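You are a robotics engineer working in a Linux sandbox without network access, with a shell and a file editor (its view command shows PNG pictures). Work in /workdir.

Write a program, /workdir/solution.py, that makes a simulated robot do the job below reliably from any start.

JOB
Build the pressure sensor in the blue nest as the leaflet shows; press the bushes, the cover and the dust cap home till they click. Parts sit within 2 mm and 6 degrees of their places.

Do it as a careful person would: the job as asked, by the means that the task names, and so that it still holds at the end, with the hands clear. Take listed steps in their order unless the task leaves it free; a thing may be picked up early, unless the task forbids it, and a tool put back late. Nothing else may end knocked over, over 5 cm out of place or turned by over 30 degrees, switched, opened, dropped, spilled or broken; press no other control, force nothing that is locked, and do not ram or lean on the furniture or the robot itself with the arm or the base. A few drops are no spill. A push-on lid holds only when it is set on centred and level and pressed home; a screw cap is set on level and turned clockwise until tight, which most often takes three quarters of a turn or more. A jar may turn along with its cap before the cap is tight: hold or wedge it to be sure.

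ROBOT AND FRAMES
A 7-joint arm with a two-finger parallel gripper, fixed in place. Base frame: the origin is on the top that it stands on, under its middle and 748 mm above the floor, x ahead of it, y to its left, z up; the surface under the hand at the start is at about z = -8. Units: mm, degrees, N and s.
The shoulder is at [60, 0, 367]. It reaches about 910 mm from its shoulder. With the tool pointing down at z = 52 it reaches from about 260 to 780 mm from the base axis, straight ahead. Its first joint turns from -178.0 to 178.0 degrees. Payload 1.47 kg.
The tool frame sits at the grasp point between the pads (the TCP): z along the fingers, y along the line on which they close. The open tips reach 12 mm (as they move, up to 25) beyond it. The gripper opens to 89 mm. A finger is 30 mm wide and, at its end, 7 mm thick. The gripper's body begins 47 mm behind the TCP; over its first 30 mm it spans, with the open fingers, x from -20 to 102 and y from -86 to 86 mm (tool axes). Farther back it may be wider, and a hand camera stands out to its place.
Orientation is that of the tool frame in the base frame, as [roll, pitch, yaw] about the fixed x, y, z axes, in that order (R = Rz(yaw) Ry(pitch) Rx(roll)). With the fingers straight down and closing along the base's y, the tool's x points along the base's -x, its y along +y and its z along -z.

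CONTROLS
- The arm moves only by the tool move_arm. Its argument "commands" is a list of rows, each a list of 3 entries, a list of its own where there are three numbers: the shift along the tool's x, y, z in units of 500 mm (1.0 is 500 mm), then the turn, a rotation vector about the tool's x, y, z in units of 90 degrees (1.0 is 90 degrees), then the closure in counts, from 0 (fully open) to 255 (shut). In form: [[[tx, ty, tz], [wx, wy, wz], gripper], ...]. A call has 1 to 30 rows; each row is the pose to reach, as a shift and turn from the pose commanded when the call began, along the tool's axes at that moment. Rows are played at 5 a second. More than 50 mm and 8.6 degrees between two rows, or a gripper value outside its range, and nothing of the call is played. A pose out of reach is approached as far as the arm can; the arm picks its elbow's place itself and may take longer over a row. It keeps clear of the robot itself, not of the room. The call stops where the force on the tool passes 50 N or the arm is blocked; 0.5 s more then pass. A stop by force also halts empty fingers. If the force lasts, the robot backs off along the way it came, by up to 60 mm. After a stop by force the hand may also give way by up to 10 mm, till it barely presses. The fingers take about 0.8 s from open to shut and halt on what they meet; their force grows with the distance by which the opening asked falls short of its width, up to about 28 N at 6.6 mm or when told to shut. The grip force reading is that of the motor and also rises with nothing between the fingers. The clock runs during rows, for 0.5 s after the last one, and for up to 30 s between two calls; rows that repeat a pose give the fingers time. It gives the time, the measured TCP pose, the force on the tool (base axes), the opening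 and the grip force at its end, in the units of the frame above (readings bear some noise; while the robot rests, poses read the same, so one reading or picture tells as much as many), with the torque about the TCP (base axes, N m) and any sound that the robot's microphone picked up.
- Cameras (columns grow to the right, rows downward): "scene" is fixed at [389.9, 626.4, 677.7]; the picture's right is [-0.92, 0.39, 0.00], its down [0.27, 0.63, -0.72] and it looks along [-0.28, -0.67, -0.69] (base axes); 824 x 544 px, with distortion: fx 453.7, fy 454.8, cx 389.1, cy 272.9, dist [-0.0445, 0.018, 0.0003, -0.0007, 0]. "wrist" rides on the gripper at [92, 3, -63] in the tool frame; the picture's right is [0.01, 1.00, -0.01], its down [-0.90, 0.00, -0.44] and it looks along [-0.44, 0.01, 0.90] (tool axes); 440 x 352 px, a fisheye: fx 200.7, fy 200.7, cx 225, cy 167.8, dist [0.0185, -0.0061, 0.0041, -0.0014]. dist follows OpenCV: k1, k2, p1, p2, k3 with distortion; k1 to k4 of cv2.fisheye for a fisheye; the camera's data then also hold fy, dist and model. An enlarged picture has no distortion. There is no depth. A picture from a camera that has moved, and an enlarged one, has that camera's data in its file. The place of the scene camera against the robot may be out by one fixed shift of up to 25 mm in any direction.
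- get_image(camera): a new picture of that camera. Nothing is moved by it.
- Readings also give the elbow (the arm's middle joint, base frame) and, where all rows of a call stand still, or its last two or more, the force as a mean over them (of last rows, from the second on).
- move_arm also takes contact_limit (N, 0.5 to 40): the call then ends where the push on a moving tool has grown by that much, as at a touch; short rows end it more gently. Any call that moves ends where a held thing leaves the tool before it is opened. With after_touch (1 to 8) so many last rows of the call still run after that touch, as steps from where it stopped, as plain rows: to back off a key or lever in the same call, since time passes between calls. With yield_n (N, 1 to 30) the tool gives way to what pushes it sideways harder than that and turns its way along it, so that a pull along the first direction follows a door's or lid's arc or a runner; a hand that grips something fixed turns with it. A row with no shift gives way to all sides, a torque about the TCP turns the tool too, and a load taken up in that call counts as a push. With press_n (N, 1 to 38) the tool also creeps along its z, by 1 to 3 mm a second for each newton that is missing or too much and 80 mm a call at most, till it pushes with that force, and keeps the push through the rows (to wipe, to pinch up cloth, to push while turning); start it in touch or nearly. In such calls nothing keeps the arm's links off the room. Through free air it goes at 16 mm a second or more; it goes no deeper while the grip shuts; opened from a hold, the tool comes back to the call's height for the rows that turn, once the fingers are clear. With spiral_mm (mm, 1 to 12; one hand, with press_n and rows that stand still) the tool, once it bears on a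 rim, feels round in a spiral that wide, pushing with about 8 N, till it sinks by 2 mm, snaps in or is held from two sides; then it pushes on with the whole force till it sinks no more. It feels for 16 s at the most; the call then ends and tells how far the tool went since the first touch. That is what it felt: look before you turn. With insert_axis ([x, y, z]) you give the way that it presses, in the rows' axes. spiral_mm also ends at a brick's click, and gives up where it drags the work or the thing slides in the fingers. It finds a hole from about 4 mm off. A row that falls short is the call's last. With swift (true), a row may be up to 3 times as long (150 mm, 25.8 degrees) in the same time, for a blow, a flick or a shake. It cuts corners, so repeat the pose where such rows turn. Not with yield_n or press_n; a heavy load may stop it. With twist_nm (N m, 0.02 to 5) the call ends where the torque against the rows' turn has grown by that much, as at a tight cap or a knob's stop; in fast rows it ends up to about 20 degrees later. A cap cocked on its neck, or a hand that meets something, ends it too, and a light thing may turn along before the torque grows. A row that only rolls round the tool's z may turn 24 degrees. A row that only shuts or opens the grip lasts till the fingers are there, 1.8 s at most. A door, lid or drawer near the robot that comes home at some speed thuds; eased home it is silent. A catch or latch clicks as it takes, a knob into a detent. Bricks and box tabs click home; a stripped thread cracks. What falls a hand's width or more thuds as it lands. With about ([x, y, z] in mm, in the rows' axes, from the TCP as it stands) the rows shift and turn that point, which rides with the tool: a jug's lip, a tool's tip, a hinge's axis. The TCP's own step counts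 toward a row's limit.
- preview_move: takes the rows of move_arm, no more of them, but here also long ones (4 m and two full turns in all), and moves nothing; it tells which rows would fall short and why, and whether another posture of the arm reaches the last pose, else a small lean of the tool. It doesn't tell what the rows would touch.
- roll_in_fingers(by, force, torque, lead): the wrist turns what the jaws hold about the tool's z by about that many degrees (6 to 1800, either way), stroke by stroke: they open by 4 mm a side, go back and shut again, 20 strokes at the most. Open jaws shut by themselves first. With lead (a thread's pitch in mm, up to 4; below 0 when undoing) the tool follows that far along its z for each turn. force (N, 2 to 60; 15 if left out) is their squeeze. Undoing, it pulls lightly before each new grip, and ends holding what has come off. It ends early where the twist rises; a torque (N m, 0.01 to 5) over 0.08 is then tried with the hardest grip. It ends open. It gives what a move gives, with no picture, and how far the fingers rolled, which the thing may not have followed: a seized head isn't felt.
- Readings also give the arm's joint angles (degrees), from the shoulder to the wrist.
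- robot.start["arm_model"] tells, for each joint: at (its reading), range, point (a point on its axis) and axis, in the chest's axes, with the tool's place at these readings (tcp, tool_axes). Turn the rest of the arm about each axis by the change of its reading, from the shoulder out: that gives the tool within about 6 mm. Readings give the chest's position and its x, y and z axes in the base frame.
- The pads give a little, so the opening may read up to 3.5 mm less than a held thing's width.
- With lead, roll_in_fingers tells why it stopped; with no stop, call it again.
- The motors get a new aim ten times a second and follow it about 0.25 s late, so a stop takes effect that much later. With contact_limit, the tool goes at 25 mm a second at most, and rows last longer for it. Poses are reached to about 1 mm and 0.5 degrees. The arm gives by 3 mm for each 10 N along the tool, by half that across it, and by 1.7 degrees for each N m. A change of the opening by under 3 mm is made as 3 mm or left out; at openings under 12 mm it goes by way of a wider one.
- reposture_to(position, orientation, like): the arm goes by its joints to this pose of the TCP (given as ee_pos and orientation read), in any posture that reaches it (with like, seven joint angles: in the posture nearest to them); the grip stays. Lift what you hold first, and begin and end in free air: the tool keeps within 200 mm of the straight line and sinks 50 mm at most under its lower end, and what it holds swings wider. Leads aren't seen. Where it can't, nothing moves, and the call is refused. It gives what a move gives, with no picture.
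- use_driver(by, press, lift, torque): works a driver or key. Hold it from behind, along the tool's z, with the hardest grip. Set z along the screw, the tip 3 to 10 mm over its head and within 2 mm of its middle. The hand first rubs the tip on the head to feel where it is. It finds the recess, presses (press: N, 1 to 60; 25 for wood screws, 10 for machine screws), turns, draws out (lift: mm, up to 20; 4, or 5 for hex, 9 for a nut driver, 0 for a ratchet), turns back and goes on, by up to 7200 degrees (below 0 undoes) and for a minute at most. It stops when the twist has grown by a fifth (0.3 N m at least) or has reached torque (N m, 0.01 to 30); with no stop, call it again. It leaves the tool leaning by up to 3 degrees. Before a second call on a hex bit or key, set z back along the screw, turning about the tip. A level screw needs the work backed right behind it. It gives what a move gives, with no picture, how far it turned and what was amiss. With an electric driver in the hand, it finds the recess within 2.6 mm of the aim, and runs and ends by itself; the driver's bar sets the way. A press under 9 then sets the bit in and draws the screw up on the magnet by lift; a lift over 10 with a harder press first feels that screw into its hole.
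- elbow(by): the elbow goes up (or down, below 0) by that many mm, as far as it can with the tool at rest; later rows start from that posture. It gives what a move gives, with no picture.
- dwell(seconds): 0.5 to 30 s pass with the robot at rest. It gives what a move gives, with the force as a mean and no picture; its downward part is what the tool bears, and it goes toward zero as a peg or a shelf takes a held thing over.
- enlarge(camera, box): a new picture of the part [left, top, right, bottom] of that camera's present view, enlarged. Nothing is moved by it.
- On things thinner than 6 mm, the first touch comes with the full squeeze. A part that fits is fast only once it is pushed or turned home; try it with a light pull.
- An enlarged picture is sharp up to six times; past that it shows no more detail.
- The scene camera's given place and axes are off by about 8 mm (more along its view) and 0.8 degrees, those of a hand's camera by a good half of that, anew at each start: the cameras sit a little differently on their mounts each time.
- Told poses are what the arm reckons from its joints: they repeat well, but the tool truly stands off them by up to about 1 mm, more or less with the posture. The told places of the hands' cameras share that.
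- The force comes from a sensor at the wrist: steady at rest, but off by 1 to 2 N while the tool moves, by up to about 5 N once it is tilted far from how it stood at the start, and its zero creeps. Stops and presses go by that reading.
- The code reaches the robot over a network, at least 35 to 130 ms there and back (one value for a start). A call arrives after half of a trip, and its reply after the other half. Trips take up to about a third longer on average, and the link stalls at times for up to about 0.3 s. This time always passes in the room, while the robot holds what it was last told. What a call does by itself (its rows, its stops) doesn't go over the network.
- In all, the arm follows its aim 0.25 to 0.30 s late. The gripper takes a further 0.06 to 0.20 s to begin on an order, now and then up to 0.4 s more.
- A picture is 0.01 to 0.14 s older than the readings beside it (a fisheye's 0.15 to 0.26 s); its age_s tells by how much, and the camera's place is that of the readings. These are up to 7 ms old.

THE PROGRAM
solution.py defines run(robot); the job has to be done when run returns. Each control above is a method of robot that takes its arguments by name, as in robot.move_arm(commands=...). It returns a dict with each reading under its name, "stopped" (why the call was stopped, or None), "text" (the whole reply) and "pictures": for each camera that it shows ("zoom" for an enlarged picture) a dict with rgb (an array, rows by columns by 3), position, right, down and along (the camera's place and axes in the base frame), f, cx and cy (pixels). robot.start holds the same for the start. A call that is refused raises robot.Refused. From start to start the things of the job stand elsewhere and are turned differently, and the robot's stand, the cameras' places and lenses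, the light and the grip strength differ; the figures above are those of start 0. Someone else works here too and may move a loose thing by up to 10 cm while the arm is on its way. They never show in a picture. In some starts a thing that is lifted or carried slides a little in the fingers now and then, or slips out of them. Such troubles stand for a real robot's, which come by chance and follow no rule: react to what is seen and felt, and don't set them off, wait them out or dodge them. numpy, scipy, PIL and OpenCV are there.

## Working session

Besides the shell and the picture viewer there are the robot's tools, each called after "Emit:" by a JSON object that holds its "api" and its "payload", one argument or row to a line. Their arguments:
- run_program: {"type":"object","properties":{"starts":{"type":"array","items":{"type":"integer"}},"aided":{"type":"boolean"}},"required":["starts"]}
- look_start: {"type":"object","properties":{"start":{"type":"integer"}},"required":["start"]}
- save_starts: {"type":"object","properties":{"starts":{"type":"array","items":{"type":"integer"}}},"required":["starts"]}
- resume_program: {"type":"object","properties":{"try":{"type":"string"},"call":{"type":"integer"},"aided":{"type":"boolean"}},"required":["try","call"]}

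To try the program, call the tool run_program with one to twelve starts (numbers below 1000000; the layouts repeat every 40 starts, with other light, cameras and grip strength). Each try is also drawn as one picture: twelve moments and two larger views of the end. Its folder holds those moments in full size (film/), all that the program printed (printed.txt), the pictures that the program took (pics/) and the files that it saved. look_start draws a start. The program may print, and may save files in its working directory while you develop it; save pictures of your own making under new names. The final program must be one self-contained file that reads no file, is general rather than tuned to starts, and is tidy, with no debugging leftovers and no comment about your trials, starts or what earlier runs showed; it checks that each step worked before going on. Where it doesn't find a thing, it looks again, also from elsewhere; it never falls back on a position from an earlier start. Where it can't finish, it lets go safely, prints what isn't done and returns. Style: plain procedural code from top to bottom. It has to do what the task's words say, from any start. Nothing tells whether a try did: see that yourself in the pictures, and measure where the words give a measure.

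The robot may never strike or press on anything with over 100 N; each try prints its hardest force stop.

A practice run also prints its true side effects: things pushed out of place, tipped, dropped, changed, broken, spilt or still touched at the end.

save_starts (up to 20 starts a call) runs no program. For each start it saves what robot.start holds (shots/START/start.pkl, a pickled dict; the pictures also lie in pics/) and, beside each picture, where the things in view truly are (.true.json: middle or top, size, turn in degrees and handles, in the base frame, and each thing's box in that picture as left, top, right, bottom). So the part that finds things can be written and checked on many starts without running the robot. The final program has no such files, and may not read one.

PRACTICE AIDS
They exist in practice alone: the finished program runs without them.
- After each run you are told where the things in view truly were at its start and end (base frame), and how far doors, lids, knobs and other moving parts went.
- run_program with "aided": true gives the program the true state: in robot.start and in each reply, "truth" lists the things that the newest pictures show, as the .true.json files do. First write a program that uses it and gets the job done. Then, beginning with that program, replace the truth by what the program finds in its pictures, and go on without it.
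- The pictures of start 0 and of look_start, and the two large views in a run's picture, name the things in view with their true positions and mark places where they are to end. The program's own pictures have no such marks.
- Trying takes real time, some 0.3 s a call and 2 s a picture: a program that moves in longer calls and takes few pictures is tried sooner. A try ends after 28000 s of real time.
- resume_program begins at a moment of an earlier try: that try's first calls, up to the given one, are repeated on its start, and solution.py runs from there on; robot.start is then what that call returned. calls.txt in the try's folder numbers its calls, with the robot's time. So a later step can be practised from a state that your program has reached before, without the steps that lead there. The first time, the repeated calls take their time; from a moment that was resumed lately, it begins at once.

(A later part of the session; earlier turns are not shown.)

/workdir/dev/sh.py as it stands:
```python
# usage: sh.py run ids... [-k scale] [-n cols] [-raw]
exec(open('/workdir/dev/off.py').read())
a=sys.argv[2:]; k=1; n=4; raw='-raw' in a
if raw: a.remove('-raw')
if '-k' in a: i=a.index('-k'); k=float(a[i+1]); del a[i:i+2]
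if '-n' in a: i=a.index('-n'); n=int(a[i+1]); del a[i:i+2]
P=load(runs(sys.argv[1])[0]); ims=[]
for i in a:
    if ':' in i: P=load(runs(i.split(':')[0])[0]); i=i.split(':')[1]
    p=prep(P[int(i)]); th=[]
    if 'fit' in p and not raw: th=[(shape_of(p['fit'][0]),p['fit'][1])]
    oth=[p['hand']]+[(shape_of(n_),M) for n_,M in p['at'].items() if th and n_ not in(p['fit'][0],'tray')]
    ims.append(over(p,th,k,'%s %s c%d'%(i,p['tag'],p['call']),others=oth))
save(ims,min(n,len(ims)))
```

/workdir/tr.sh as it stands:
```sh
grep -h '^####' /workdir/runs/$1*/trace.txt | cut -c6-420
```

View /workdir/runs/041_start98/film.png

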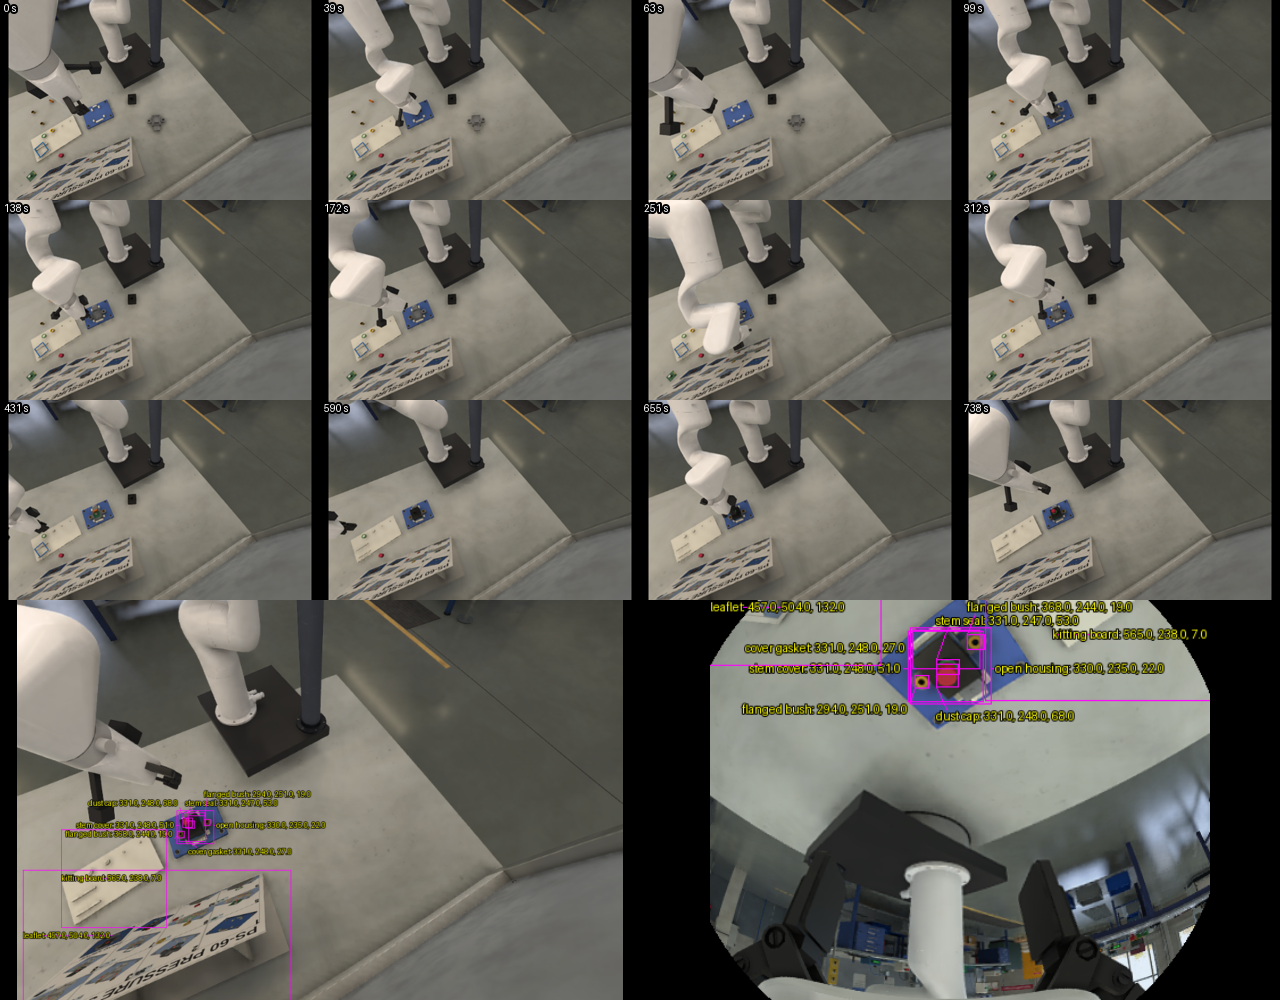

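```bash
cd /workdir && cat > st.sh <<'E'
# st.sh RUN step
sh /workdir/tr.sh $1 | awk -v s="== STEP $2 " 'index($0,"== STEP")==1{p=index($0,s)==1} p' | grep -v "^   rec" | awk '/^  press/{n++; if(n>1&&n%4)next} !/^  press/{n=0} {print}' | cut -c1-130
E
sh st.sh 041_start92 gasket; sh st.sh 041_start93 gasket; sh st.sh 041_start95 gasket;  sh st.sh 041_start91 gasket | head -8;  sh st.sh 041_start92 "bush 2" | tail -12
```

```text
== STEP gasket call 262
  see [70] 0.98 lean 0.0 err [-0.2 -0.2 -0.1] tilt 0
gasket misfit [373.9 -12.7  19.4] t 364.6
  see [71] 0.97 lean 0.0 err [-0.7 -0.9  0. ] tilt 0
  at grip [-0.2, -0.3, 1.6] 0.34 slant 0
  grip 3.5 3.6 [ 0.3  0.  -0.2]
  held 72 [ 0.32 -0.61 -0.31 -0.25  0.2   0.28] 0.88
  held 73 [ 0.12 -0.07 -0.22 -0.06  0.   -0.07] 0.9
  seat 74 [-1.92 -0.54  0.  ] -0.07 0.78
  down (0, 0) [-0.28 -0.01 -9.57] [-0.   0.2 -0.2] [0.2, 0.3, 0.1]
  see [75] 0.76 lean 2.0 err [-0.4  0.5  1. ] tilt 2
  seat 76 [-0.67  0.4   0.09] 0.01 0.69
gasket misfit [0.3 7.3 2.1] t 398.6
  seat 77 [-1.63 -0.85 -0.07] 0.01 0.7
  press 6.39 [ 0.  -0.1] [0.2, -0.4, 3.7] False 43.9
  press 3.19 [ 0.  -0.3] [-0.1, -0.3, 10.7] False 43.9
  press 1.99 [-0.2  0.1] [-2.1, -0.5, 27.4] False 46.8
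   ! 309 [301.4, 277.2, 51.8] stopped in row 12: the held thing left the tool; the commanded pose is now the measured one None
  ease 3.69 [ 0.1 -0.4] [0.1, -0.4, 0.4] 43.7
  see [78] 0.94 lean 0.7 err [-0.4 -0.2  1. ] tilt 1
  seat 79 [-1.3  -0.45  0.26] 0.07 0.67
gasket misfit [0.3 3.3 0.7] t 433.6
  seat 80 [-0.12  0.8  -0.03] 0.09 0.68
  press 2.83 [ 0.1 -0.5] [0.6, 0.9, 3.7] False 43.7
  press -0.77 [ 0.3 -0.2] [0.2, -0.2, 11.7] False 43.2
   ! 328 [301.8, 278.3, 48.8] stopped in row 6: the held thing left the tool; the commanded pose is now the measured one None
  ease 0.73 [ 0.6 -0.3] [-0.2, 0.2, 0.3] 42.5
  see [81] 0.81 lean 0.2 err [ 0.6 -0.7  0.9] tilt 0
  seat 82 [-1.42 -0.15  0.3 ] 0.05 0.69
gasket misfit [0.3 0.2 0.2] t 462.7
== STEP gasket call 286
  see [75] 0.98 lean 0.0 err [-0.2 -0.1 -0.5] tilt 0
gasket misfit [282.1 -12.2  30.9] t 397.8
  see [76] 0.98 lean 0.0 err [-0.2 -0.2 -0.5] tilt 0
  at grip [0.3, 0.1, 1.1] 0.42 slant 0
  grip 3.4 3.1 [-0.   0.3 -0.1]
  held 77 [-0.03  0.46  0.22  0.09  0.1   0.05] 0.87
  held 78 [-0.11 -0.06  0.08 -0.03 -0.06 -0.03] 0.89
  seat 79 [-1.21  0.79 -0.1 ] 0.14 0.73
  down (0, 0) [ 0.02 -0.01 -9.26] [-0.1  0.1 -0.1] [0.1, 0.1, 0.3]
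  see [80] 0.93 lean 4.6 err [ 0.  -0.4  0.6] tilt 5
  seat 81 [-0.88  0.19  0.33] 0.08 0.77
gasket misfit [0.5 5.9 4.6] t 430.0
  seat 82 [-1.12 -0.09  0.19] 0.18 0.76
  press 6.41 [-0.1  0. ] [0.6, 0.9, 3.0] False 42.0
  press 3.71 [-0.4  0.3] [-0.1, 0.6, 12.3] False 42.7
   ! 329 [356.3, 249.2, 50.9] stopped in row 7: the held thing left the tool; the commanded pose is now the measured one None
  ease 2.81 [-0.4 -0.1] [-1.9, 0.4, 1.7] 39.5
  see [83] 0.68 lean 1.9 err [-0.4 -0.2  0.2] tilt 2
  seat 84 [-0.26  0.51  0.05] 0.07 0.79
gasket misfit [0.3 1.5 1.9] t 458.7
  seat 85 [-0.45 -0.17 -0.06] 0.2 0.77
  press 1.95 [0.2 0.3] [0.6, 1.5, 3.1] False 42.3
  press -0.35 [0.3 0.3] [-0.9, -0.1, 14.9] False 42.7
   ! 347 [356.0, 250.3, 49.4] stopped in row 6: the held thing left the tool; the commanded pose is now the measured one None
  ease 1.05 [0.6 0.8] [0.2, 0.1, 0.2] 41.6
  see [86] 0.71 lean 11.5 err [1.9 0.1 4.8] tilt 1
  seat 87 [-0.48  0.64  0.2 ] 0.08 0.78
gasket misfit [ 2.9  5.1 11.6] t 485.7
  see [88] 0.82 lean 0.7 err [-0.1 -0.5  0.3] tilt 1
  at grip [0.2, -0.3, -0.2] 6.24 slant 20
  see [90] 0.73 lean 0.6 err [-0.  -0.3  0.6] tilt 1
  seat 91 [-0.55  0.63  0.06] 0.13 0.73
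gasket misfit [0.8 0.8 0.7] t 505.1
== STEP gasket call 265
  see [73] 0.98 lean 0.0 err [ 0.6 -0.2  1.1] tilt 0
gasket misfit [351. -12.  30.] t 371.3
  see [74] 0.98 lean 0.0 err [0.6 0.1 1.1] tilt 0
  at grip [-0.2, 0.2, 1.5] 0.22 slant 0
  grip 3.4 3.2 [ 0.2  0.1 -0.2]
  held 75 [ 0.15 -0.46 -0.36 -0.65 -0.16  0.47] 0.89
  held 76 [ 0.11 -0.2  -0.2  -0.09  0.12 -0.18] 0.92
  seat 77 [-0.81  0.01 -0.11] 0.17 0.76
  down (0, 0) [-0.02 -0.08 -9.24] [-0.   0.2 -0.1] [-0.1, -0.2, 0.5]
  see [78] 0.92 lean 2.3 err [ 0.8 -0.1  0.3] tilt 2
  seat 79 [-0.28  0.26  0.4 ] 0.13 0.78
gasket misfit [0.2 6.5 2.3] t 404.5
  seat 80 [-0.68 -0.76  0.17] 0.17 0.75
  press 5.4 [-0.   0.3] [0.2, -0.3, 3.9] False 42.0
  press 0.5 [-0.3 -0.2] [-0.3, 0.1, 6.1] False 42.0
   ! 308 [275.9, -301.5, 46.8] stopped in row 7: the held thing left the tool; the commanded pose is now the measured one None
  ease 1.3 [-0.5 -0.1] [0.1, -0.1, 0.0] 43.2
  see [81] 0.88 lean 7.1 err [ 1.7 -0.2  0.5] tilt 0
  seat 82 [-0.58  0.27  0.25] 0.09 0.77
gasket misfit [1.2 0.5 7.4] t 433.1
  seat 83 [ 0.38 -0.06 -0.06] 0.04 0.76
  press -0.43 [ 0.  -0.2] [0.1, 0.0, 4.6] False 41.2
  press -1.13 [0.2 0. ] [-0.8, 1.4, 18.2] False 42.8
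   ! 326 [276.3, -302.1, 46.2] stopped in row 7: the held thing left the tool; the commanded pose is now the measured one None
  ease 0.47 [0.2 0. ] [0.1, 0.1, 0.4] 41.2
  see [84] 0.93 lean 3.1 err [ 1.   0.1 -0.4] tilt 0
  seat 85 [-0.26  0.13  0.27] 0.12 0.76
gasket misfit [ 0.2 -0.3  3.3] t 460.4
== STEP gasket call 269
  see [73] 0.97 lean 0.0 err [-0.6 -0.5  0.1] tilt 0
gasket misfit [366.7 -13.5  10.8] t 359.5
  see [74] 0.99 lean 0.0 err [-0.5 -0.5  0. ] tilt 0
  at grip [-0.2, 0.2, 0.2] 0.59 slant 0
  grip 3.8 3.6 [ 0.1 -0.2 -0.6]
  held 75 [ 2.52  0.03 -2.96  0.41  1.63  0.3 ] 0.81
  held 76 [-2.56  0.48  2.96 -0.21 -1.65 -0.24] 0.9
  down (0, 0) [-0.86  0.42 -5.53] [-0.1 -0.1  0. ] [0.2, -0.2, 0.0]
  see [45] 0.98 lean 0.3 err [-0.2  0.2  1.1] tilt 0
  seat 46 [-1.1   0.38  0.2 ] 0.56 0.8
bush 2 misfit [0.1 1.8 0.6] t 216.0
  press 1.07 [0.1 0.2] [-0.2, 0.4, 4.1] False 0.0
  press 0.77 [0.1 0. ] [-0.5, -0.9, 18.6] False 0.0
   ! 168 [263.0, 277.8, 46.6] None snap
  press -0.23 [-0.3 -0.1] [-2.1, -1.6, 28.8] True 0.0
  ease 2.17 [-0.5 -0.2] [0.1, 0.1, 0.2] 0.0
  see [47] 0.99 lean 0.2 err [-0.1  0.3  1.1] tilt 0
  seat 48 [ 0.56 -1.   -0.13] 0.67 0.57
bush 2 misfit [2.  0.9 0.7] t 239.9
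```

```bash
cd /workdir && python3 dev/sh.py 041_start93 86 90 041_start95:81 041_start92:78 041_start92:48 041_start92:77 -n 3 -k 1; sh st.sh 041_start91 gasket | tail -n +9 | head -12;  sh tr.sh 041_start92 | sed -n '/seat 77/,/see .78/p'
```

```text
  see [78] 0.98 lean 0.1 err [-1.1 -1.5  0.2] tilt 0
  see [79] 0.76 lean 0.0 err [-0.3 -1.5 -0.4] tilt 0
  see [80] 0.98 lean 0.0 err [-0.9 -1.4  0.6] tilt 0
gasket misfit [137.9 -29.1  15.4] t 403.1
  see [81] 0.98 lean 0.0 err [-0.6 -1.2  0.4] tilt 0
  at grip [-0.5, 0.1, -0.2] 1.25 slant 0
  grip 3.8 3.6 [-0.2  0.6 -1.3]
  held 82 [ 0.3   0.36 -0.23 -0.18  0.28  0.01] 0.87
  held 83 [-0.12  0.15  0.04  0.27 -0.35  0.14] 0.77
  seat 84 [-0.29  0.79  0.01] 0.38 0.68
  down (0, 0) [ -0.02   0.55 -10.29] [ 0.2  0.  -0.2] [-0.5, 0.2, -0.4]
  see [85] 0.88 lean 4.6 err [ 0.2 -1.1 -0.4] tilt 5
  seat 77 [-1.63 -0.85 -0.07] 0.01 0.7
  press 6.39 [ 0.  -0.1] [0.2, -0.4, 3.7] False 43.9
  press 5.99 [-0.  0.] [0.0, 0.3, 6.2] False 43.9
  press 3.69 [ 0.1 -0.1] [0.8, 1.0, 5.9] False 43.7
  press 3.19 [ 0.  -0.3] [-0.1, -0.3, 10.7] False 43.9
  press 2.49 [0.1 0. ] [-0.7, -1.4, 15.7] False 45.1
  press 2.09 [0.1 0. ] [-1.6, -0.9, 20.3] False 46.1
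  press 2.09 [-0.1  0. ] [-1.7, -1.9, 25.0] False 46.8
  press 1.99 [-0.2  0.1] [-2.1, -0.5, 27.4] False 46.8
  press 1.79 [-0.2  0.1] [-2.8, -1.8, 32.1] False 47.5
  press 1.39 [-0.1 -0.1] [-2.9, -2.7, 37.3] False 48.5
  press 1.09 [-0.1 -0.3] [-2.5, -3.4, 41.3] False 49.2
   ! 309 [301.4, 277.2, 51.8] stopped in row 12: the held thing left the tool; the commanded pose is now the measured one None
  ease 3.69 [ 0.1 -0.4] [0.1, -0.4, 0.4] 43.7
  see [78] 0.94 lean 0.7 err [-0.4 -0.2  1. ] tilt 1
```

View /workdir/view/s.png

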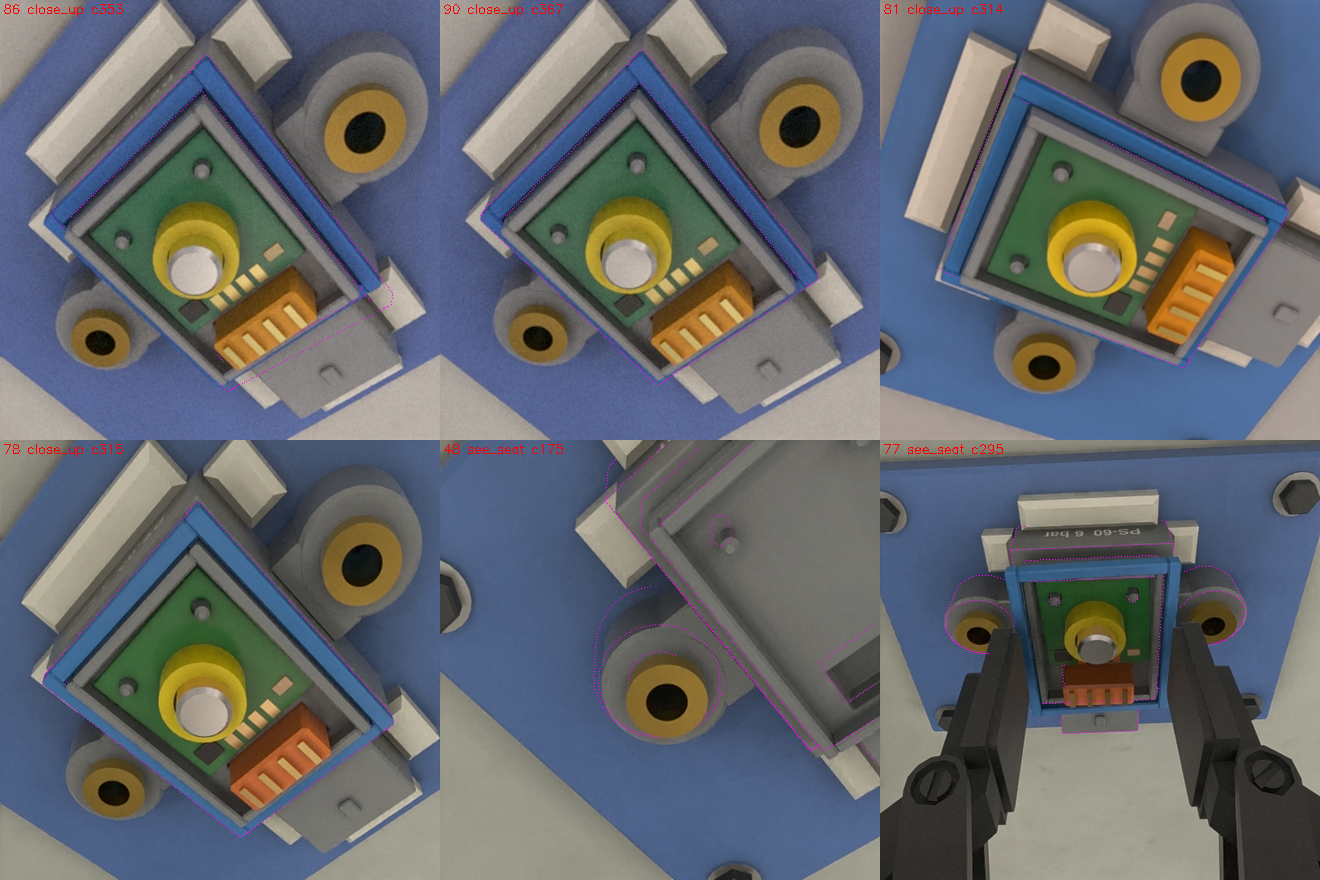

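```bash
cd /workdir && wc -l src/*.py && cat src/p1*.py src/p2*.py
```

```text
  304 src/p1_geometry.py
  159 src/p2_motion.py
  215 src/p3_vision.py
  130 src/p4_survey.py
  233 src/p5_find.py
  414 src/p6_hand.py
 1455 total
"""Builds the PS-60 pressure sensor in the blue nest.

Lengths are in mm and angles in degrees; a pose is a 4 x 4 matrix, in the base
frame unless said otherwise.  The drawings of the parts are nominal; their
common scale is measured on the nest.
"""
import functools
import itertools

import cv2
import numpy as np
from numpy.linalg import inv, norm
from scipy.optimize import least_squares
from scipy.spatial import ConvexHull
from scipy.spatial.transform import Rotation

SHOULDER = np.array([60.0, 0.0, 0.0])
UP = np.array([0.0, 0.0, 1.0])
WIDE = 88.8
LIFT = 52
# How far the arm gives, upward and away from its shoulder, for each newton that it pushes down.
GIVE_UP, GIVE_OUT = 0.35, 0.19

# The leaflet's steps: each part, what it sits on, its seat there, and three heights over that seat: where the
# part begins to enter, how low the fingers can take it, and how low it has to be before they may let go.
STEPS = {
    "housing": ("nest", (0, 12, 0), 7, -1, 3),
    "bush 1": ("housing", (40, 0, 1), 13, 5.5, 8.5),
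    "bush 2": ("housing", (-40, 0, 1), 13, 5.5, 8.5),
    "block": ("housing", (0, -19, 13), 7, 2.7, 4.7),
    "board": ("housing", (0, 6, 20), 5, -1, 2.8),
    "ring": ("board", (0, 0, 1.6), 13, 2.2, 10),
    "gasket": ("housing", (0, 0, 16), 9, 9.6, 11),
    "cover": ("housing", (0, 0, 20), 5, -1, 3),
    "seal": ("cover", (0, 0, 22.6), 23.4, 18, 22.4),
    "cap": ("cover", (0, 0, 33), 13, -1, 9),
}
ROUND = tuple(range(0, 360, 15))
# The ways to grip each part: the spot, how far the fingertips go past it, the width there, the hand's headings.
GRIPS = {
    "housing": [((0, -5, 22), 5, 42, (90, -90)), ((0, 0, 22), 5, 56, (0, 180)), ((0, -50, 10), 7, 32, (90, -90))]
               + [((43 * s, 0, 8), 6, 25.6, (0, 180)) for s in (1, -1)],
    "bush": [((0, 0, 15), 4.5, 16, ROUND)],
    "block": [((0, 0, 14), 3.5, 10, (0, 180)), ((0, 0, 14), 3.5, 24, (90, -90))],
    "board": [((0, 0, 11), 4.5, 12, ROUND)],
    "ring": [((0, 0, 5.5), 3, 19, ROUND)],
    "gasket": [((0, 30.2 * s, 3), 3, 3.6, (0, 180)) for s in (1, -1)]
              + [((23.2 * s, 7 * t, 3), 3, 3.6, (90, -90)) for s in (1, -1) for t in (1, -1)],
    "cover": [((0, 0, 13), 7, 50, (90, -90)), ((0, 0, 34), 9, 15, ROUND), ((0, 0, 13), 7, 64, (0, 180))],
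    "seal": [((0, 0, 2), 3, 24, ROUND)],
    "cap": [((0, 0, 11), 6, 20.4, ROUND)],
}
# The pushes that take each part home: the height over its seat at which the fingertips end, their opening,
# their headings, and the greatest force.
PUSHES = {
    "housing": [(20, 0, (90, -90), 8)],
    "bush": [(17, 0, ROUND, 45)],
    "block": [(18.4, 0, ROUND, 12)],
    "board": [(14.6, 0, ROUND, 5)],
    "ring": [(8, 14, ROUND, 19)],
    "gasket": [(4, 44, (90, -90), 42)],
    "cover": [(46, 0, ROUND, 45)],
    "seal": [(23.4, 0, ROUND, 42), (4, 16.8, ROUND, 42)],
    "cap": [(16, 0, ROUND, 45)],
}
CLICKING = ("bush", "cover", "cap")
RUBBER = ("ring", "seal")
# The least turn about its upright after which a part looks the same; 0 for round ones.
PERIODS = {"housing": 360, "bush": 0, "block": 180, "board": 360, "ring": 0, "gasket": 180, "cover": 180,
           "seal": 0, "cap": 0}
# The leans at which the parts that can tumble come to rest.
LEANS = {"bush": (80, 180), "block": (90,), "ring": (90,), "cap": (90, 180)}
# The hues of the coloured parts; the others are dark grey.
HUES = {"cap": 3, "block": 28, "bush": 41, "ring": 47, "board": 125, "seal": 133, "gasket": 218}
# Where the kitting tray holds the soft parts.
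STANDS = {"ring": (2, -42, 15), "seal": (52, -42, 15), "gasket": (80, 30, 15)}

# What is known of the robot and the bench during a run.
S = {}


# ---------------------------------------------------------------- poses

def frame(shift=(0, 0, 0), turn=(0, 0, 0)):
    pose = np.eye(4)
    pose[:3, :3] = cv2.Rodrigues(np.radians(np.array(turn, float)))[0]
    pose[:3, 3] = shift
    return pose


def spin(angle):
    return frame(turn=(0, 0, angle))


def raised(pose, by):
    return frame(UP * by) @ pose


def backed(tool, by):
    return tool @ frame(-UP * by)


def tool_frame(point, heading, tilt=0.0):
    """Fingers down, camera toward the heading; a tilt swings the fingers that way."""
    return frame(point, (0, 0, heading)) @ frame(turn=(180, 0, 0)) @ frame(turn=(0, tilt, 0))


def moved(pose, points):
    return np.asarray(points, float) @ pose[:3, :3].T + pose[:3, 3]


def turn_of(pose):
    return Rotation.from_matrix(pose[:3, :3]).as_rotvec(degrees=True)


def bearing(vector):
    return np.degrees(np.arctan2(vector[1], vector[0]))


def lean(pose):
    return np.degrees(np.arccos(np.clip(pose[2, 2], -1, 1)))


def wrapped(angle, period=360):
    return (angle + period / 2) % period - period / 2


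def polar(radius, angle, height):
    return SHOULDER + moved(spin(angle), (radius, 0, height))


def radius_of(point):
    return norm((point - SHOULDER)[:2])


# ---------------------------------------------------------------- shapes

def rectangle(x0, x1, y0, y1, z, inset=0.0):
    x0, x1 = min(x0, x1) + inset, max(x0, x1) - inset
    y0, y1 = min(y0, y1) + inset, max(y0, y1) - inset
    return np.array([[x0, y0, z], [x1, y0, z], [x1, y1, z], [x0, y1, z]], float)


def circle(x, y, radius, z):
    a = np.arange(32) * np.pi / 16
    return np.column_stack([x + 1.003 * radius * np.cos(a), y + 1.003 * radius * np.sin(a), z + 0 * a])


def box(x0, x1, y0, y1, z0, z1, chamfer=0.0):
    """A box with its top edges chamfered."""
    levels = {(z0, 0.0), (z1 - chamfer, 0.0), (z1, chamfer)}
    return np.vstack([rectangle(x0, x1, y0, y1, z, inset) for z, inset in sorted(levels)])


def brick(x0, x1, y0, y1, z0, z1, chamfer):
    """A box with all its edges chamfered."""
    corners = box(x0, x1, y0, y1, z0, z1)
    inward = np.sign(corners.mean(0) - corners) * chamfer
    return np.vstack([corners + inward * (1 - axis) for axis in np.eye(3)])


def lathe(x, y, *profile):
    return np.vstack([circle(x, y, radius, z) for radius, z in profile])


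def fence(inner, outer, z0, z1, chamfer):
    """The four walls round a rectangle."""
    return ([brick(s * inner[0], s * outer[0], -outer[1], outer[1], z0, z1, chamfer) for s in (1, -1)]
            + [brick(1 - outer[0], outer[0] - 1, s * inner[1], s * outer[1], z0, z1, chamfer) for s in (1, -1)])


def shape(solids, loops=(), fillers=(), scale=1.0):
    """Convex solids, whose outlines show, loops of further edges, and fillers that only hide."""
    bodies = [body * scale for body in list(solids) + list(fillers)]
    corners = np.vstack(bodies)
    return {"solids": bodies[:len(solids)],
            "fillers": bodies[len(solids):],
            "loops": [loop * scale for loop in loops],
            "planes": [np.unique(ConvexHull(body).equations.round(4), axis=0) for body in bodies],
            "balls": [(body.mean(0), norm(body - body.mean(0), axis=1).max()) for body in bodies],
            "layer": "smooth",
            "corners": corners,
            "middle": (corners.min(0) + corners.max(0)) / 2,
            "size": np.ptp(corners, axis=0).max()}


def joined(things):
    """One shape for several, which are pairs of shape and pose."""
    bodies = [[moved(pose, body) for form, pose in things for body in form[key]] for key in ("solids", "loops", "fillers")]
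    return {**shape(*bodies), "layer": things[0][0]["layer"]}


def draw_shapes(scale):
    sides = (1, -1)
    guides = [(-22, 22, 44.5, 54.4), (-13, 13, -56.4, -46.5)]
    guides += [(s * 25.5, s * 35.4, 29, 43) for s in sides] + [(s * 16.5, s * 26.4, -44, -26) for s in sides]
    bolts = [(67 * s, 51 * t) for s in sides for t in sides]
    row = (-1.5, -0.5, 0.5, 1.5)
    arc = np.radians(np.arange(-90, 91, 18))
    drawings = {
        "nest": ([box(-80, 80, -64, 64, -11, 0, 1.5)] + [box(*g, 0, 7, 1.9) for g in guides]
                 + [lathe(x, y, (7.3, 0), (7.3, 2)) for x, y in bolts],
                 [rectangle(*g, 7, 1.9) for g in guides],
                 [lathe(x, y, (6.5, 0), (6.5, 7.5)) for x, y in bolts]),
        "tray": ([box(-125, 125, -70, 70, 0, 8, 1)] + [box(49, 111, y - 3, y + 3, 8, 15, 1) for y in (8, 52)]
                 + [lathe(x, -42, (3, 8), (3, 18)) for x in (-98, -48)],
                 [], [lathe(x, -42, (r, 8), (r, 15)) for x, r in ((2, 8.7), (52, 11))]),
        "housing": ([brick(-25, 25, -32, 32, 0, 16, 0.3), brick(-16, 16, -58, -30, 0, 16, 0.5)]
                    + fence((18.7, 25.7), (21, 28), 15.5, 25, 0.5)
                    + [lathe(s * 40, 0, (13, 0), (13, 13)) for s in sides]
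                    + [lathe(s * 12, 18, (1.5, 20), (1.5, 24.4), (0.9, 25)) for s in sides],
                    [circle(s * 40, 0, 6.2, 13.2) for s in sides]
                    + [rectangle(-12.35, 12.35, -24.35, -13.65, 20), rectangle(-25, 25, -32, 32, 15.9, 0.1)]
                    + [circle(s * 40, 0, 12, 14) for s in sides],
                    [box(-20, 20, -27, 27, 16, 20), box(-34, 34, -11, 11, 0, 13)]),
        "bush": ([lathe(0, 0, (4.95, 0), (5.95, 1), (5.95, 14)), lathe(0, 0, (8, 13), (8, 17))],
                 [circle(0, 0, 4.15, 17), circle(0, 0, 8, 17), circle(0, 0, 4.15, 0)], []),
        "block": ([brick(-12, 12, -5, 5, 0, 17, 0.8)],
                  [rectangle(6 * i - 0.85, 6 * i + 0.85, -3.55, 3.55, 18.4) for i in row],
                  [box(6 * i - 0.85, 6 * i + 0.85, -3.55, 3.55, 17, 18.4) for i in row]),
        "board": ([brick(-17.5, 17.5, -18, 18, 0, 1.6, 0.3), box(-15, -9, -15, -10, 1.6, 2.8),
                   box(10, 14, -14, -11.6, 1.6, 2.6)],
                  [circle(s * 12, 12, 2, 1.6) for s in sides] + [circle(0, 0, 6, 13.6), circle(0, 0, 5, 14.6)]
                  + [rectangle(4 * i - 1.25, 4 * i + 1.25, -17.4, -13, 1.6) for i in row],
                  [lathe(0, 0, (6, 1.6), (6, 13.6), (5, 14.6))]),
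        "ring": ([lathe(0, 0, (9.5, 0), (9.5, 8))], [circle(0, 0, r, z) for r in (6.33, 9.5) for z in (0, 8)], []),
        "gasket": (fence((21.35, 28.35), (25, 32), 0, 4, 0.5), [], []),
        "cover": ([brick(-25, 25, -32, 32, 0, 18.6, 0.7), lathe(0, 0, (11.95, 18.6), (11.95, 21.8), (11.15, 22.6)),
                   lathe(0, 0, (7.47, 22.6), (7.47, 44.8), (6.3, 46))],
                  [circle(0, 0, 6.3, 46)], []),
        "seal": ([lathe(0, 0, *zip(10 + 2 * np.cos(arc), 2 + 2 * np.sin(arc)))], [], []),
        "cap": ([lathe(0, 0, (10.17, 0), (10.17, 15), (9.17, 16))], [circle(0, 0, 9.17, 16), circle(0, 0, 7.8, 0)], []),
    }
    shapes = {name: shape(*drawing, scale=scale) for name, drawing in drawings.items()}
    for kind in HUES:
        shapes[kind]["layer"] = "tint"
    easel = np.array([[x, y, z] for x in (-210, 210) for y, z in ((-97, 0), (35, 267), (97, 0))], float)
    shapes["leaflet"] = shape([easel, box(-900, 900, 130, 200, 0, 900)])
    shapes["robot"] = shape([box(-138, 137, -130, 217, 66, 98), lathe(60, 0, (63, 98), (63, 420)),
                             lathe(-100, 170, (35, 98), (35, 900))])
    return shapes


def fingertip(width):
    """How far the fingertips reach beyond the TCP at this opening."""
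    return np.sqrt(55 ** 2 - (width / 2 - 8.94) ** 2) - 30.04


def hand_boxes(width):
    """Pads, fingers, their ribs and links, the gripper's body and the camera, in the tool frame."""
    z, y = fingertip(width), width / 2
    finger = [(15, y, y + 2, z - 38, z - 1), (16, y + 2, y + 7, z - 40, z),
              (8, y + 7, y + 14, z - 45, z - 11), (19, y, y + 28, z - 50, z - 33), (19, y, y + 48, -60, z - 48)]
    boxes = [(-x, x, s * y0, s * y1, z0, z1) for x, y0, y1, z0, z1 in finger for s in (1, -1)]
    return boxes + [(-24, 24, -65, 65, -77, -47), (-42, 42, -65, 65, -230, -77), (65, 108, -25, 25, -100, -47)]


def hand_shape(width):
    boxes = [box(*limits) for limits in hand_boxes(width)[:-1]]
    return shape(boxes[:6], fillers=boxes[6:])


@functools.lru_cache(64)
def hand_points(width):
    """Points all over the hand's surface, closest together on the fingers."""
    points = []
    for number, limits in enumerate(hand_boxes(width)):
        step = 2.5 if number < 4 else 5 if number < 6 else 12
        ticks = [np.linspace(a, b, 2 + int(abs(b - a) / step)) for a, b in zip(limits[::2], limits[1::2])]
        grid = np.stack(np.meshgrid(*ticks, indexing="ij"), -1)
        skin = np.ones(grid.shape[:3], bool)
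        skin[1:-1, 1:-1, 1:-1] = False
        points.append(grid[skin])
    return np.vstack(points)


def clearance(points, things, enough=30.0):
    """The least distance of the points from things, which are pairs of shape and pose."""
    least = enough
    for form, pose in things:
        local = moved(inv(pose), points)
        low, high = form["corners"].min(0) - least, form["corners"].max(0) + least
        local = local[((local > low) & (local < high)).all(1)]
        if len(local):
            least = min([least] + [(local @ p[:, :3].T + p[:, 3]).max(1).min() for p in form["planes"]])
    return least


def hidden(points, eye, things):
    """Which of the points the things hide from the eye."""
    gone = np.zeros(len(points), bool)
    for form, pose in things:
        local = moved(inv(pose), points)
        ray = moved(inv(pose), eye) - local
        unit = ray / norm(ray, axis=1)[:, None]
        for planes, (middle, radius) in zip(form["planes"], form["balls"]):
            near = np.flatnonzero(~gone & (norm(np.cross(middle - local, unit), axis=1) < radius))
            height = local[near] @ planes[:, :3].T + planes[:, 3] + 0.12
            slope = ray[near] @ planes[:, :3].T
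            cut = -height / np.where(abs(slope) < 1e-9, 1e-9, slope)
            gone[near] = np.where(slope < -1e-9, cut, 0).max(1, initial=0) < np.where(slope >= -1e-9, cut, 1).min(1, initial=1)
    return gone


# ---------------------------------------------------------------- the arm

def forward(joints):
    """The tool's pose at these joint angles, and a point on and the direction of each axis."""
    arm = S["arm"]
    pose = frame(S["reply"]["chest position"])
    points, axes = [], []
    for axis, point, angle in zip(arm["axis"], arm["point"], np.subtract(joints, arm["at"])):
        points.append(moved(pose, point))
        axes.append(pose[:3, :3] @ axis)
        link = frame(turn=np.multiply(axis, angle))
        link[:3, 3] = point - link[:3, :3] @ point
        pose = pose @ link
    tool = frame(arm["tcp"])
    tool[:3, :3] = np.transpose(arm["tool_axes"])
    return pose @ tool, np.array(points), np.array(axes)


def posture(pose):
    """Joint angles with the elbow up that reach the pose with some room to spare, or None."""
    flange = moved(pose, (0, 0, -247)) - SHOULDER - UP * 367
    if not 150 < norm(flange) < 724:
        return None
    side = bearing(flange)
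    joints = np.array([side, 20, 0, 125, 0, 35, wrapped(side - bearing(pose[:3, 1]) - 90)])
    low, high = np.transpose(S["arm"]["range"]) + [[2], [-2]]
    low[3] = 33
    ease = np.array([1, 1, 0.25, 1, 1, 1, 1])
    for _ in range(30):
        tool, points, axes = forward(joints)
        error = np.r_[pose[:3, 3] - tool[:3, 3], 200 * np.radians(turn_of(pose @ inv(tool)))]
        if norm(error) < 0.3:
            return joints if abs(joints[2]) < 45 else None
        jacobian = np.vstack([np.cross(axes, tool[:3, 3] - points).T, 200 * axes.T]) * ease
        change = np.degrees(ease * (jacobian.T @ np.linalg.solve(jacobian @ jacobian.T + 25 * np.eye(6), error)))
        joints = np.clip(joints + change * min(1, 20 / abs(change).max()), low, high)
    return None


def note(reply):
    S["reply"] = reply
    S["tool"] = frame(reply["ee_pos"], Rotation.from_euler("xyz", reply["orientation"], degrees=True)
                      .as_rotvec(degrees=True))
    S["width"] = reply["gripper_width"]
    S["clicked"] = S.get("clicked") or any(word in str(reply.get("heard")) for word in ("snap", "click"))


def play(poses, **guards):
    """Plays poses as rows and keeps track of the commanded pose.  True if nothing stopped them."""
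    rows = []
    for pose in poses:
        step = inv(S["aim"]) @ pose
        rows.append([(step[:3, 3] / 500).tolist(), (turn_of(step) / 90).tolist(), S["closure"]])
    begin = S["aim"][:3, 3]
    if "press_n" in guards:
        guards["insert_axis"] = (-S["aim"][2, :3]).tolist()
    note(S["robot"].move_arm(commands=rows, **guards))
    stopped = S["reply"]["stopped"]
    S["aim"] = poses[-1].copy()
    if stopped and "row's line" in stopped:
        line = S["aim"][:3, 3] - begin
        S["aim"][:3, 3] = begin + line * ((S["tool"][:3, 3] - begin) @ line) / max(line @ line, 1e-9)
    elif stopped:
        S["aim"] = S["tool"].copy()
    elif "press_n" in guards:
        S["aim"][2, 3] = S["tool"][2, 3] - GIVE_UP * guards["press_n"]
    return not stopped


def glide(goal, step=20.0, **guards):
    """Moves the tool along a straight line, by step mm a row."""
    begin = S["aim"]
    way = inv(begin) @ goal
    count = int(max(norm(way[:3, 3]) / step, norm(turn_of(way)) / 6)) + 1
    poses = [begin @ frame(way[:3, 3] * i / count, turn_of(way) * i / count) for i in range(1, count + 1)]
    return all(play(poses[i:i + 29] + [poses[i:i + 29][-1]], **guards) for i in range(0, count, 29))


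def open_to(width):
    closure = int(np.clip(round((WIDE - width) / 0.3485), 0, 255))
    if closure != S["closure"]:
        S["closure"] = closure
        play([S["aim"]] * 2)


def surroundings(*but):
    """Everything known to stand about, as pairs of shape and pose."""
    return [(S["shapes"][kind_of(name)], pose) for name, pose in S["at"].items() if name not in but]


def kind_of(name):
    return name.split()[0]


def moving_points():
    """The hand and what it holds, in the tool frame."""
    points = hand_points(S["width"])[::3]
    if S["held"]:
        points = np.vstack([points, moved(S["grasp"], S["shapes"][kind_of(S["held"])]["corners"])])
    return points


def room_at(pose, points):
    """The free room round points that ride with the tool."""
    points = moved(pose, points)
    return min(clearance(points, surroundings()), points[:, 2].min() - S["table"] - 12)


def swing_is_free(begin, end, points):
    """Whether the arm gets from one posture to the other with room all the way."""
    count = int(abs(end - begin).max() / 2.5) + 2
    poses = [forward(joints)[0] for joints in np.linspace(begin, end, count)]
    need = min(14, room_at(poses[0], points) - 1, room_at(poses[-1], points) - 1)
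    return all(room_at(pose, points) >= need for pose in poses[1:-1])


def swing(goal, joints):
    try:
        note(S["robot"].reposture_to(
            position=goal[:3, 3].tolist(), like=joints.tolist(),
            orientation=Rotation.from_matrix(goal[:3, :3]).as_euler("xyz", degrees=True).tolist()))
    except S["robot"].Refused:
        return False
    arrived = not S["reply"]["stopped"] and norm(S["tool"][:3, 3] - goal[:3, 3]) < 5
    S["aim"] = (goal if arrived else S["tool"]).copy()
    return arrived


def aloft(pose, height):
    """A pose within reach at that height, as straight over the given one as can be, with its posture."""
    point = pose[:3, 3]
    for margin in range(0, 300, 25):
        above = pose.copy()
        above[:3, 3] = polar(np.clip(radius_of(point), 120 + margin, 850 - margin), bearing(point - SHOULDER),
                             max(point[2], height))
        joints = posture(above)
        if joints is not None:
            return above, joints
    side = bearing(point - SHOULDER)
    above = tool_frame(polar(400, side, max(point[2], height)), side)
    return above, posture(above)


def travel(goal):
    """Takes the hand through free air to the goal, no higher than it has to.  True if it got there."""
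    joints = posture(goal)
    if joints is None:
        return False
    points = moving_points()
    for height in (0, 100, 150, 230, 380):
        stops = [aloft(pose, height) for pose in (S["aim"], goal) if pose[2, 3] < height - 5] + [(goal, joints)]
        postures = [np.array(S["reply"]["joint angles"])] + [stop[1] for stop in stops]
        if all(swing_is_free(a, b, points) for a, b in zip(postures, postures[1:])):
            arrived = all(swing(*stop) for stop in stops)
            if arrived or S["reply"]["stopped"]:
                return arrived
    return False
```

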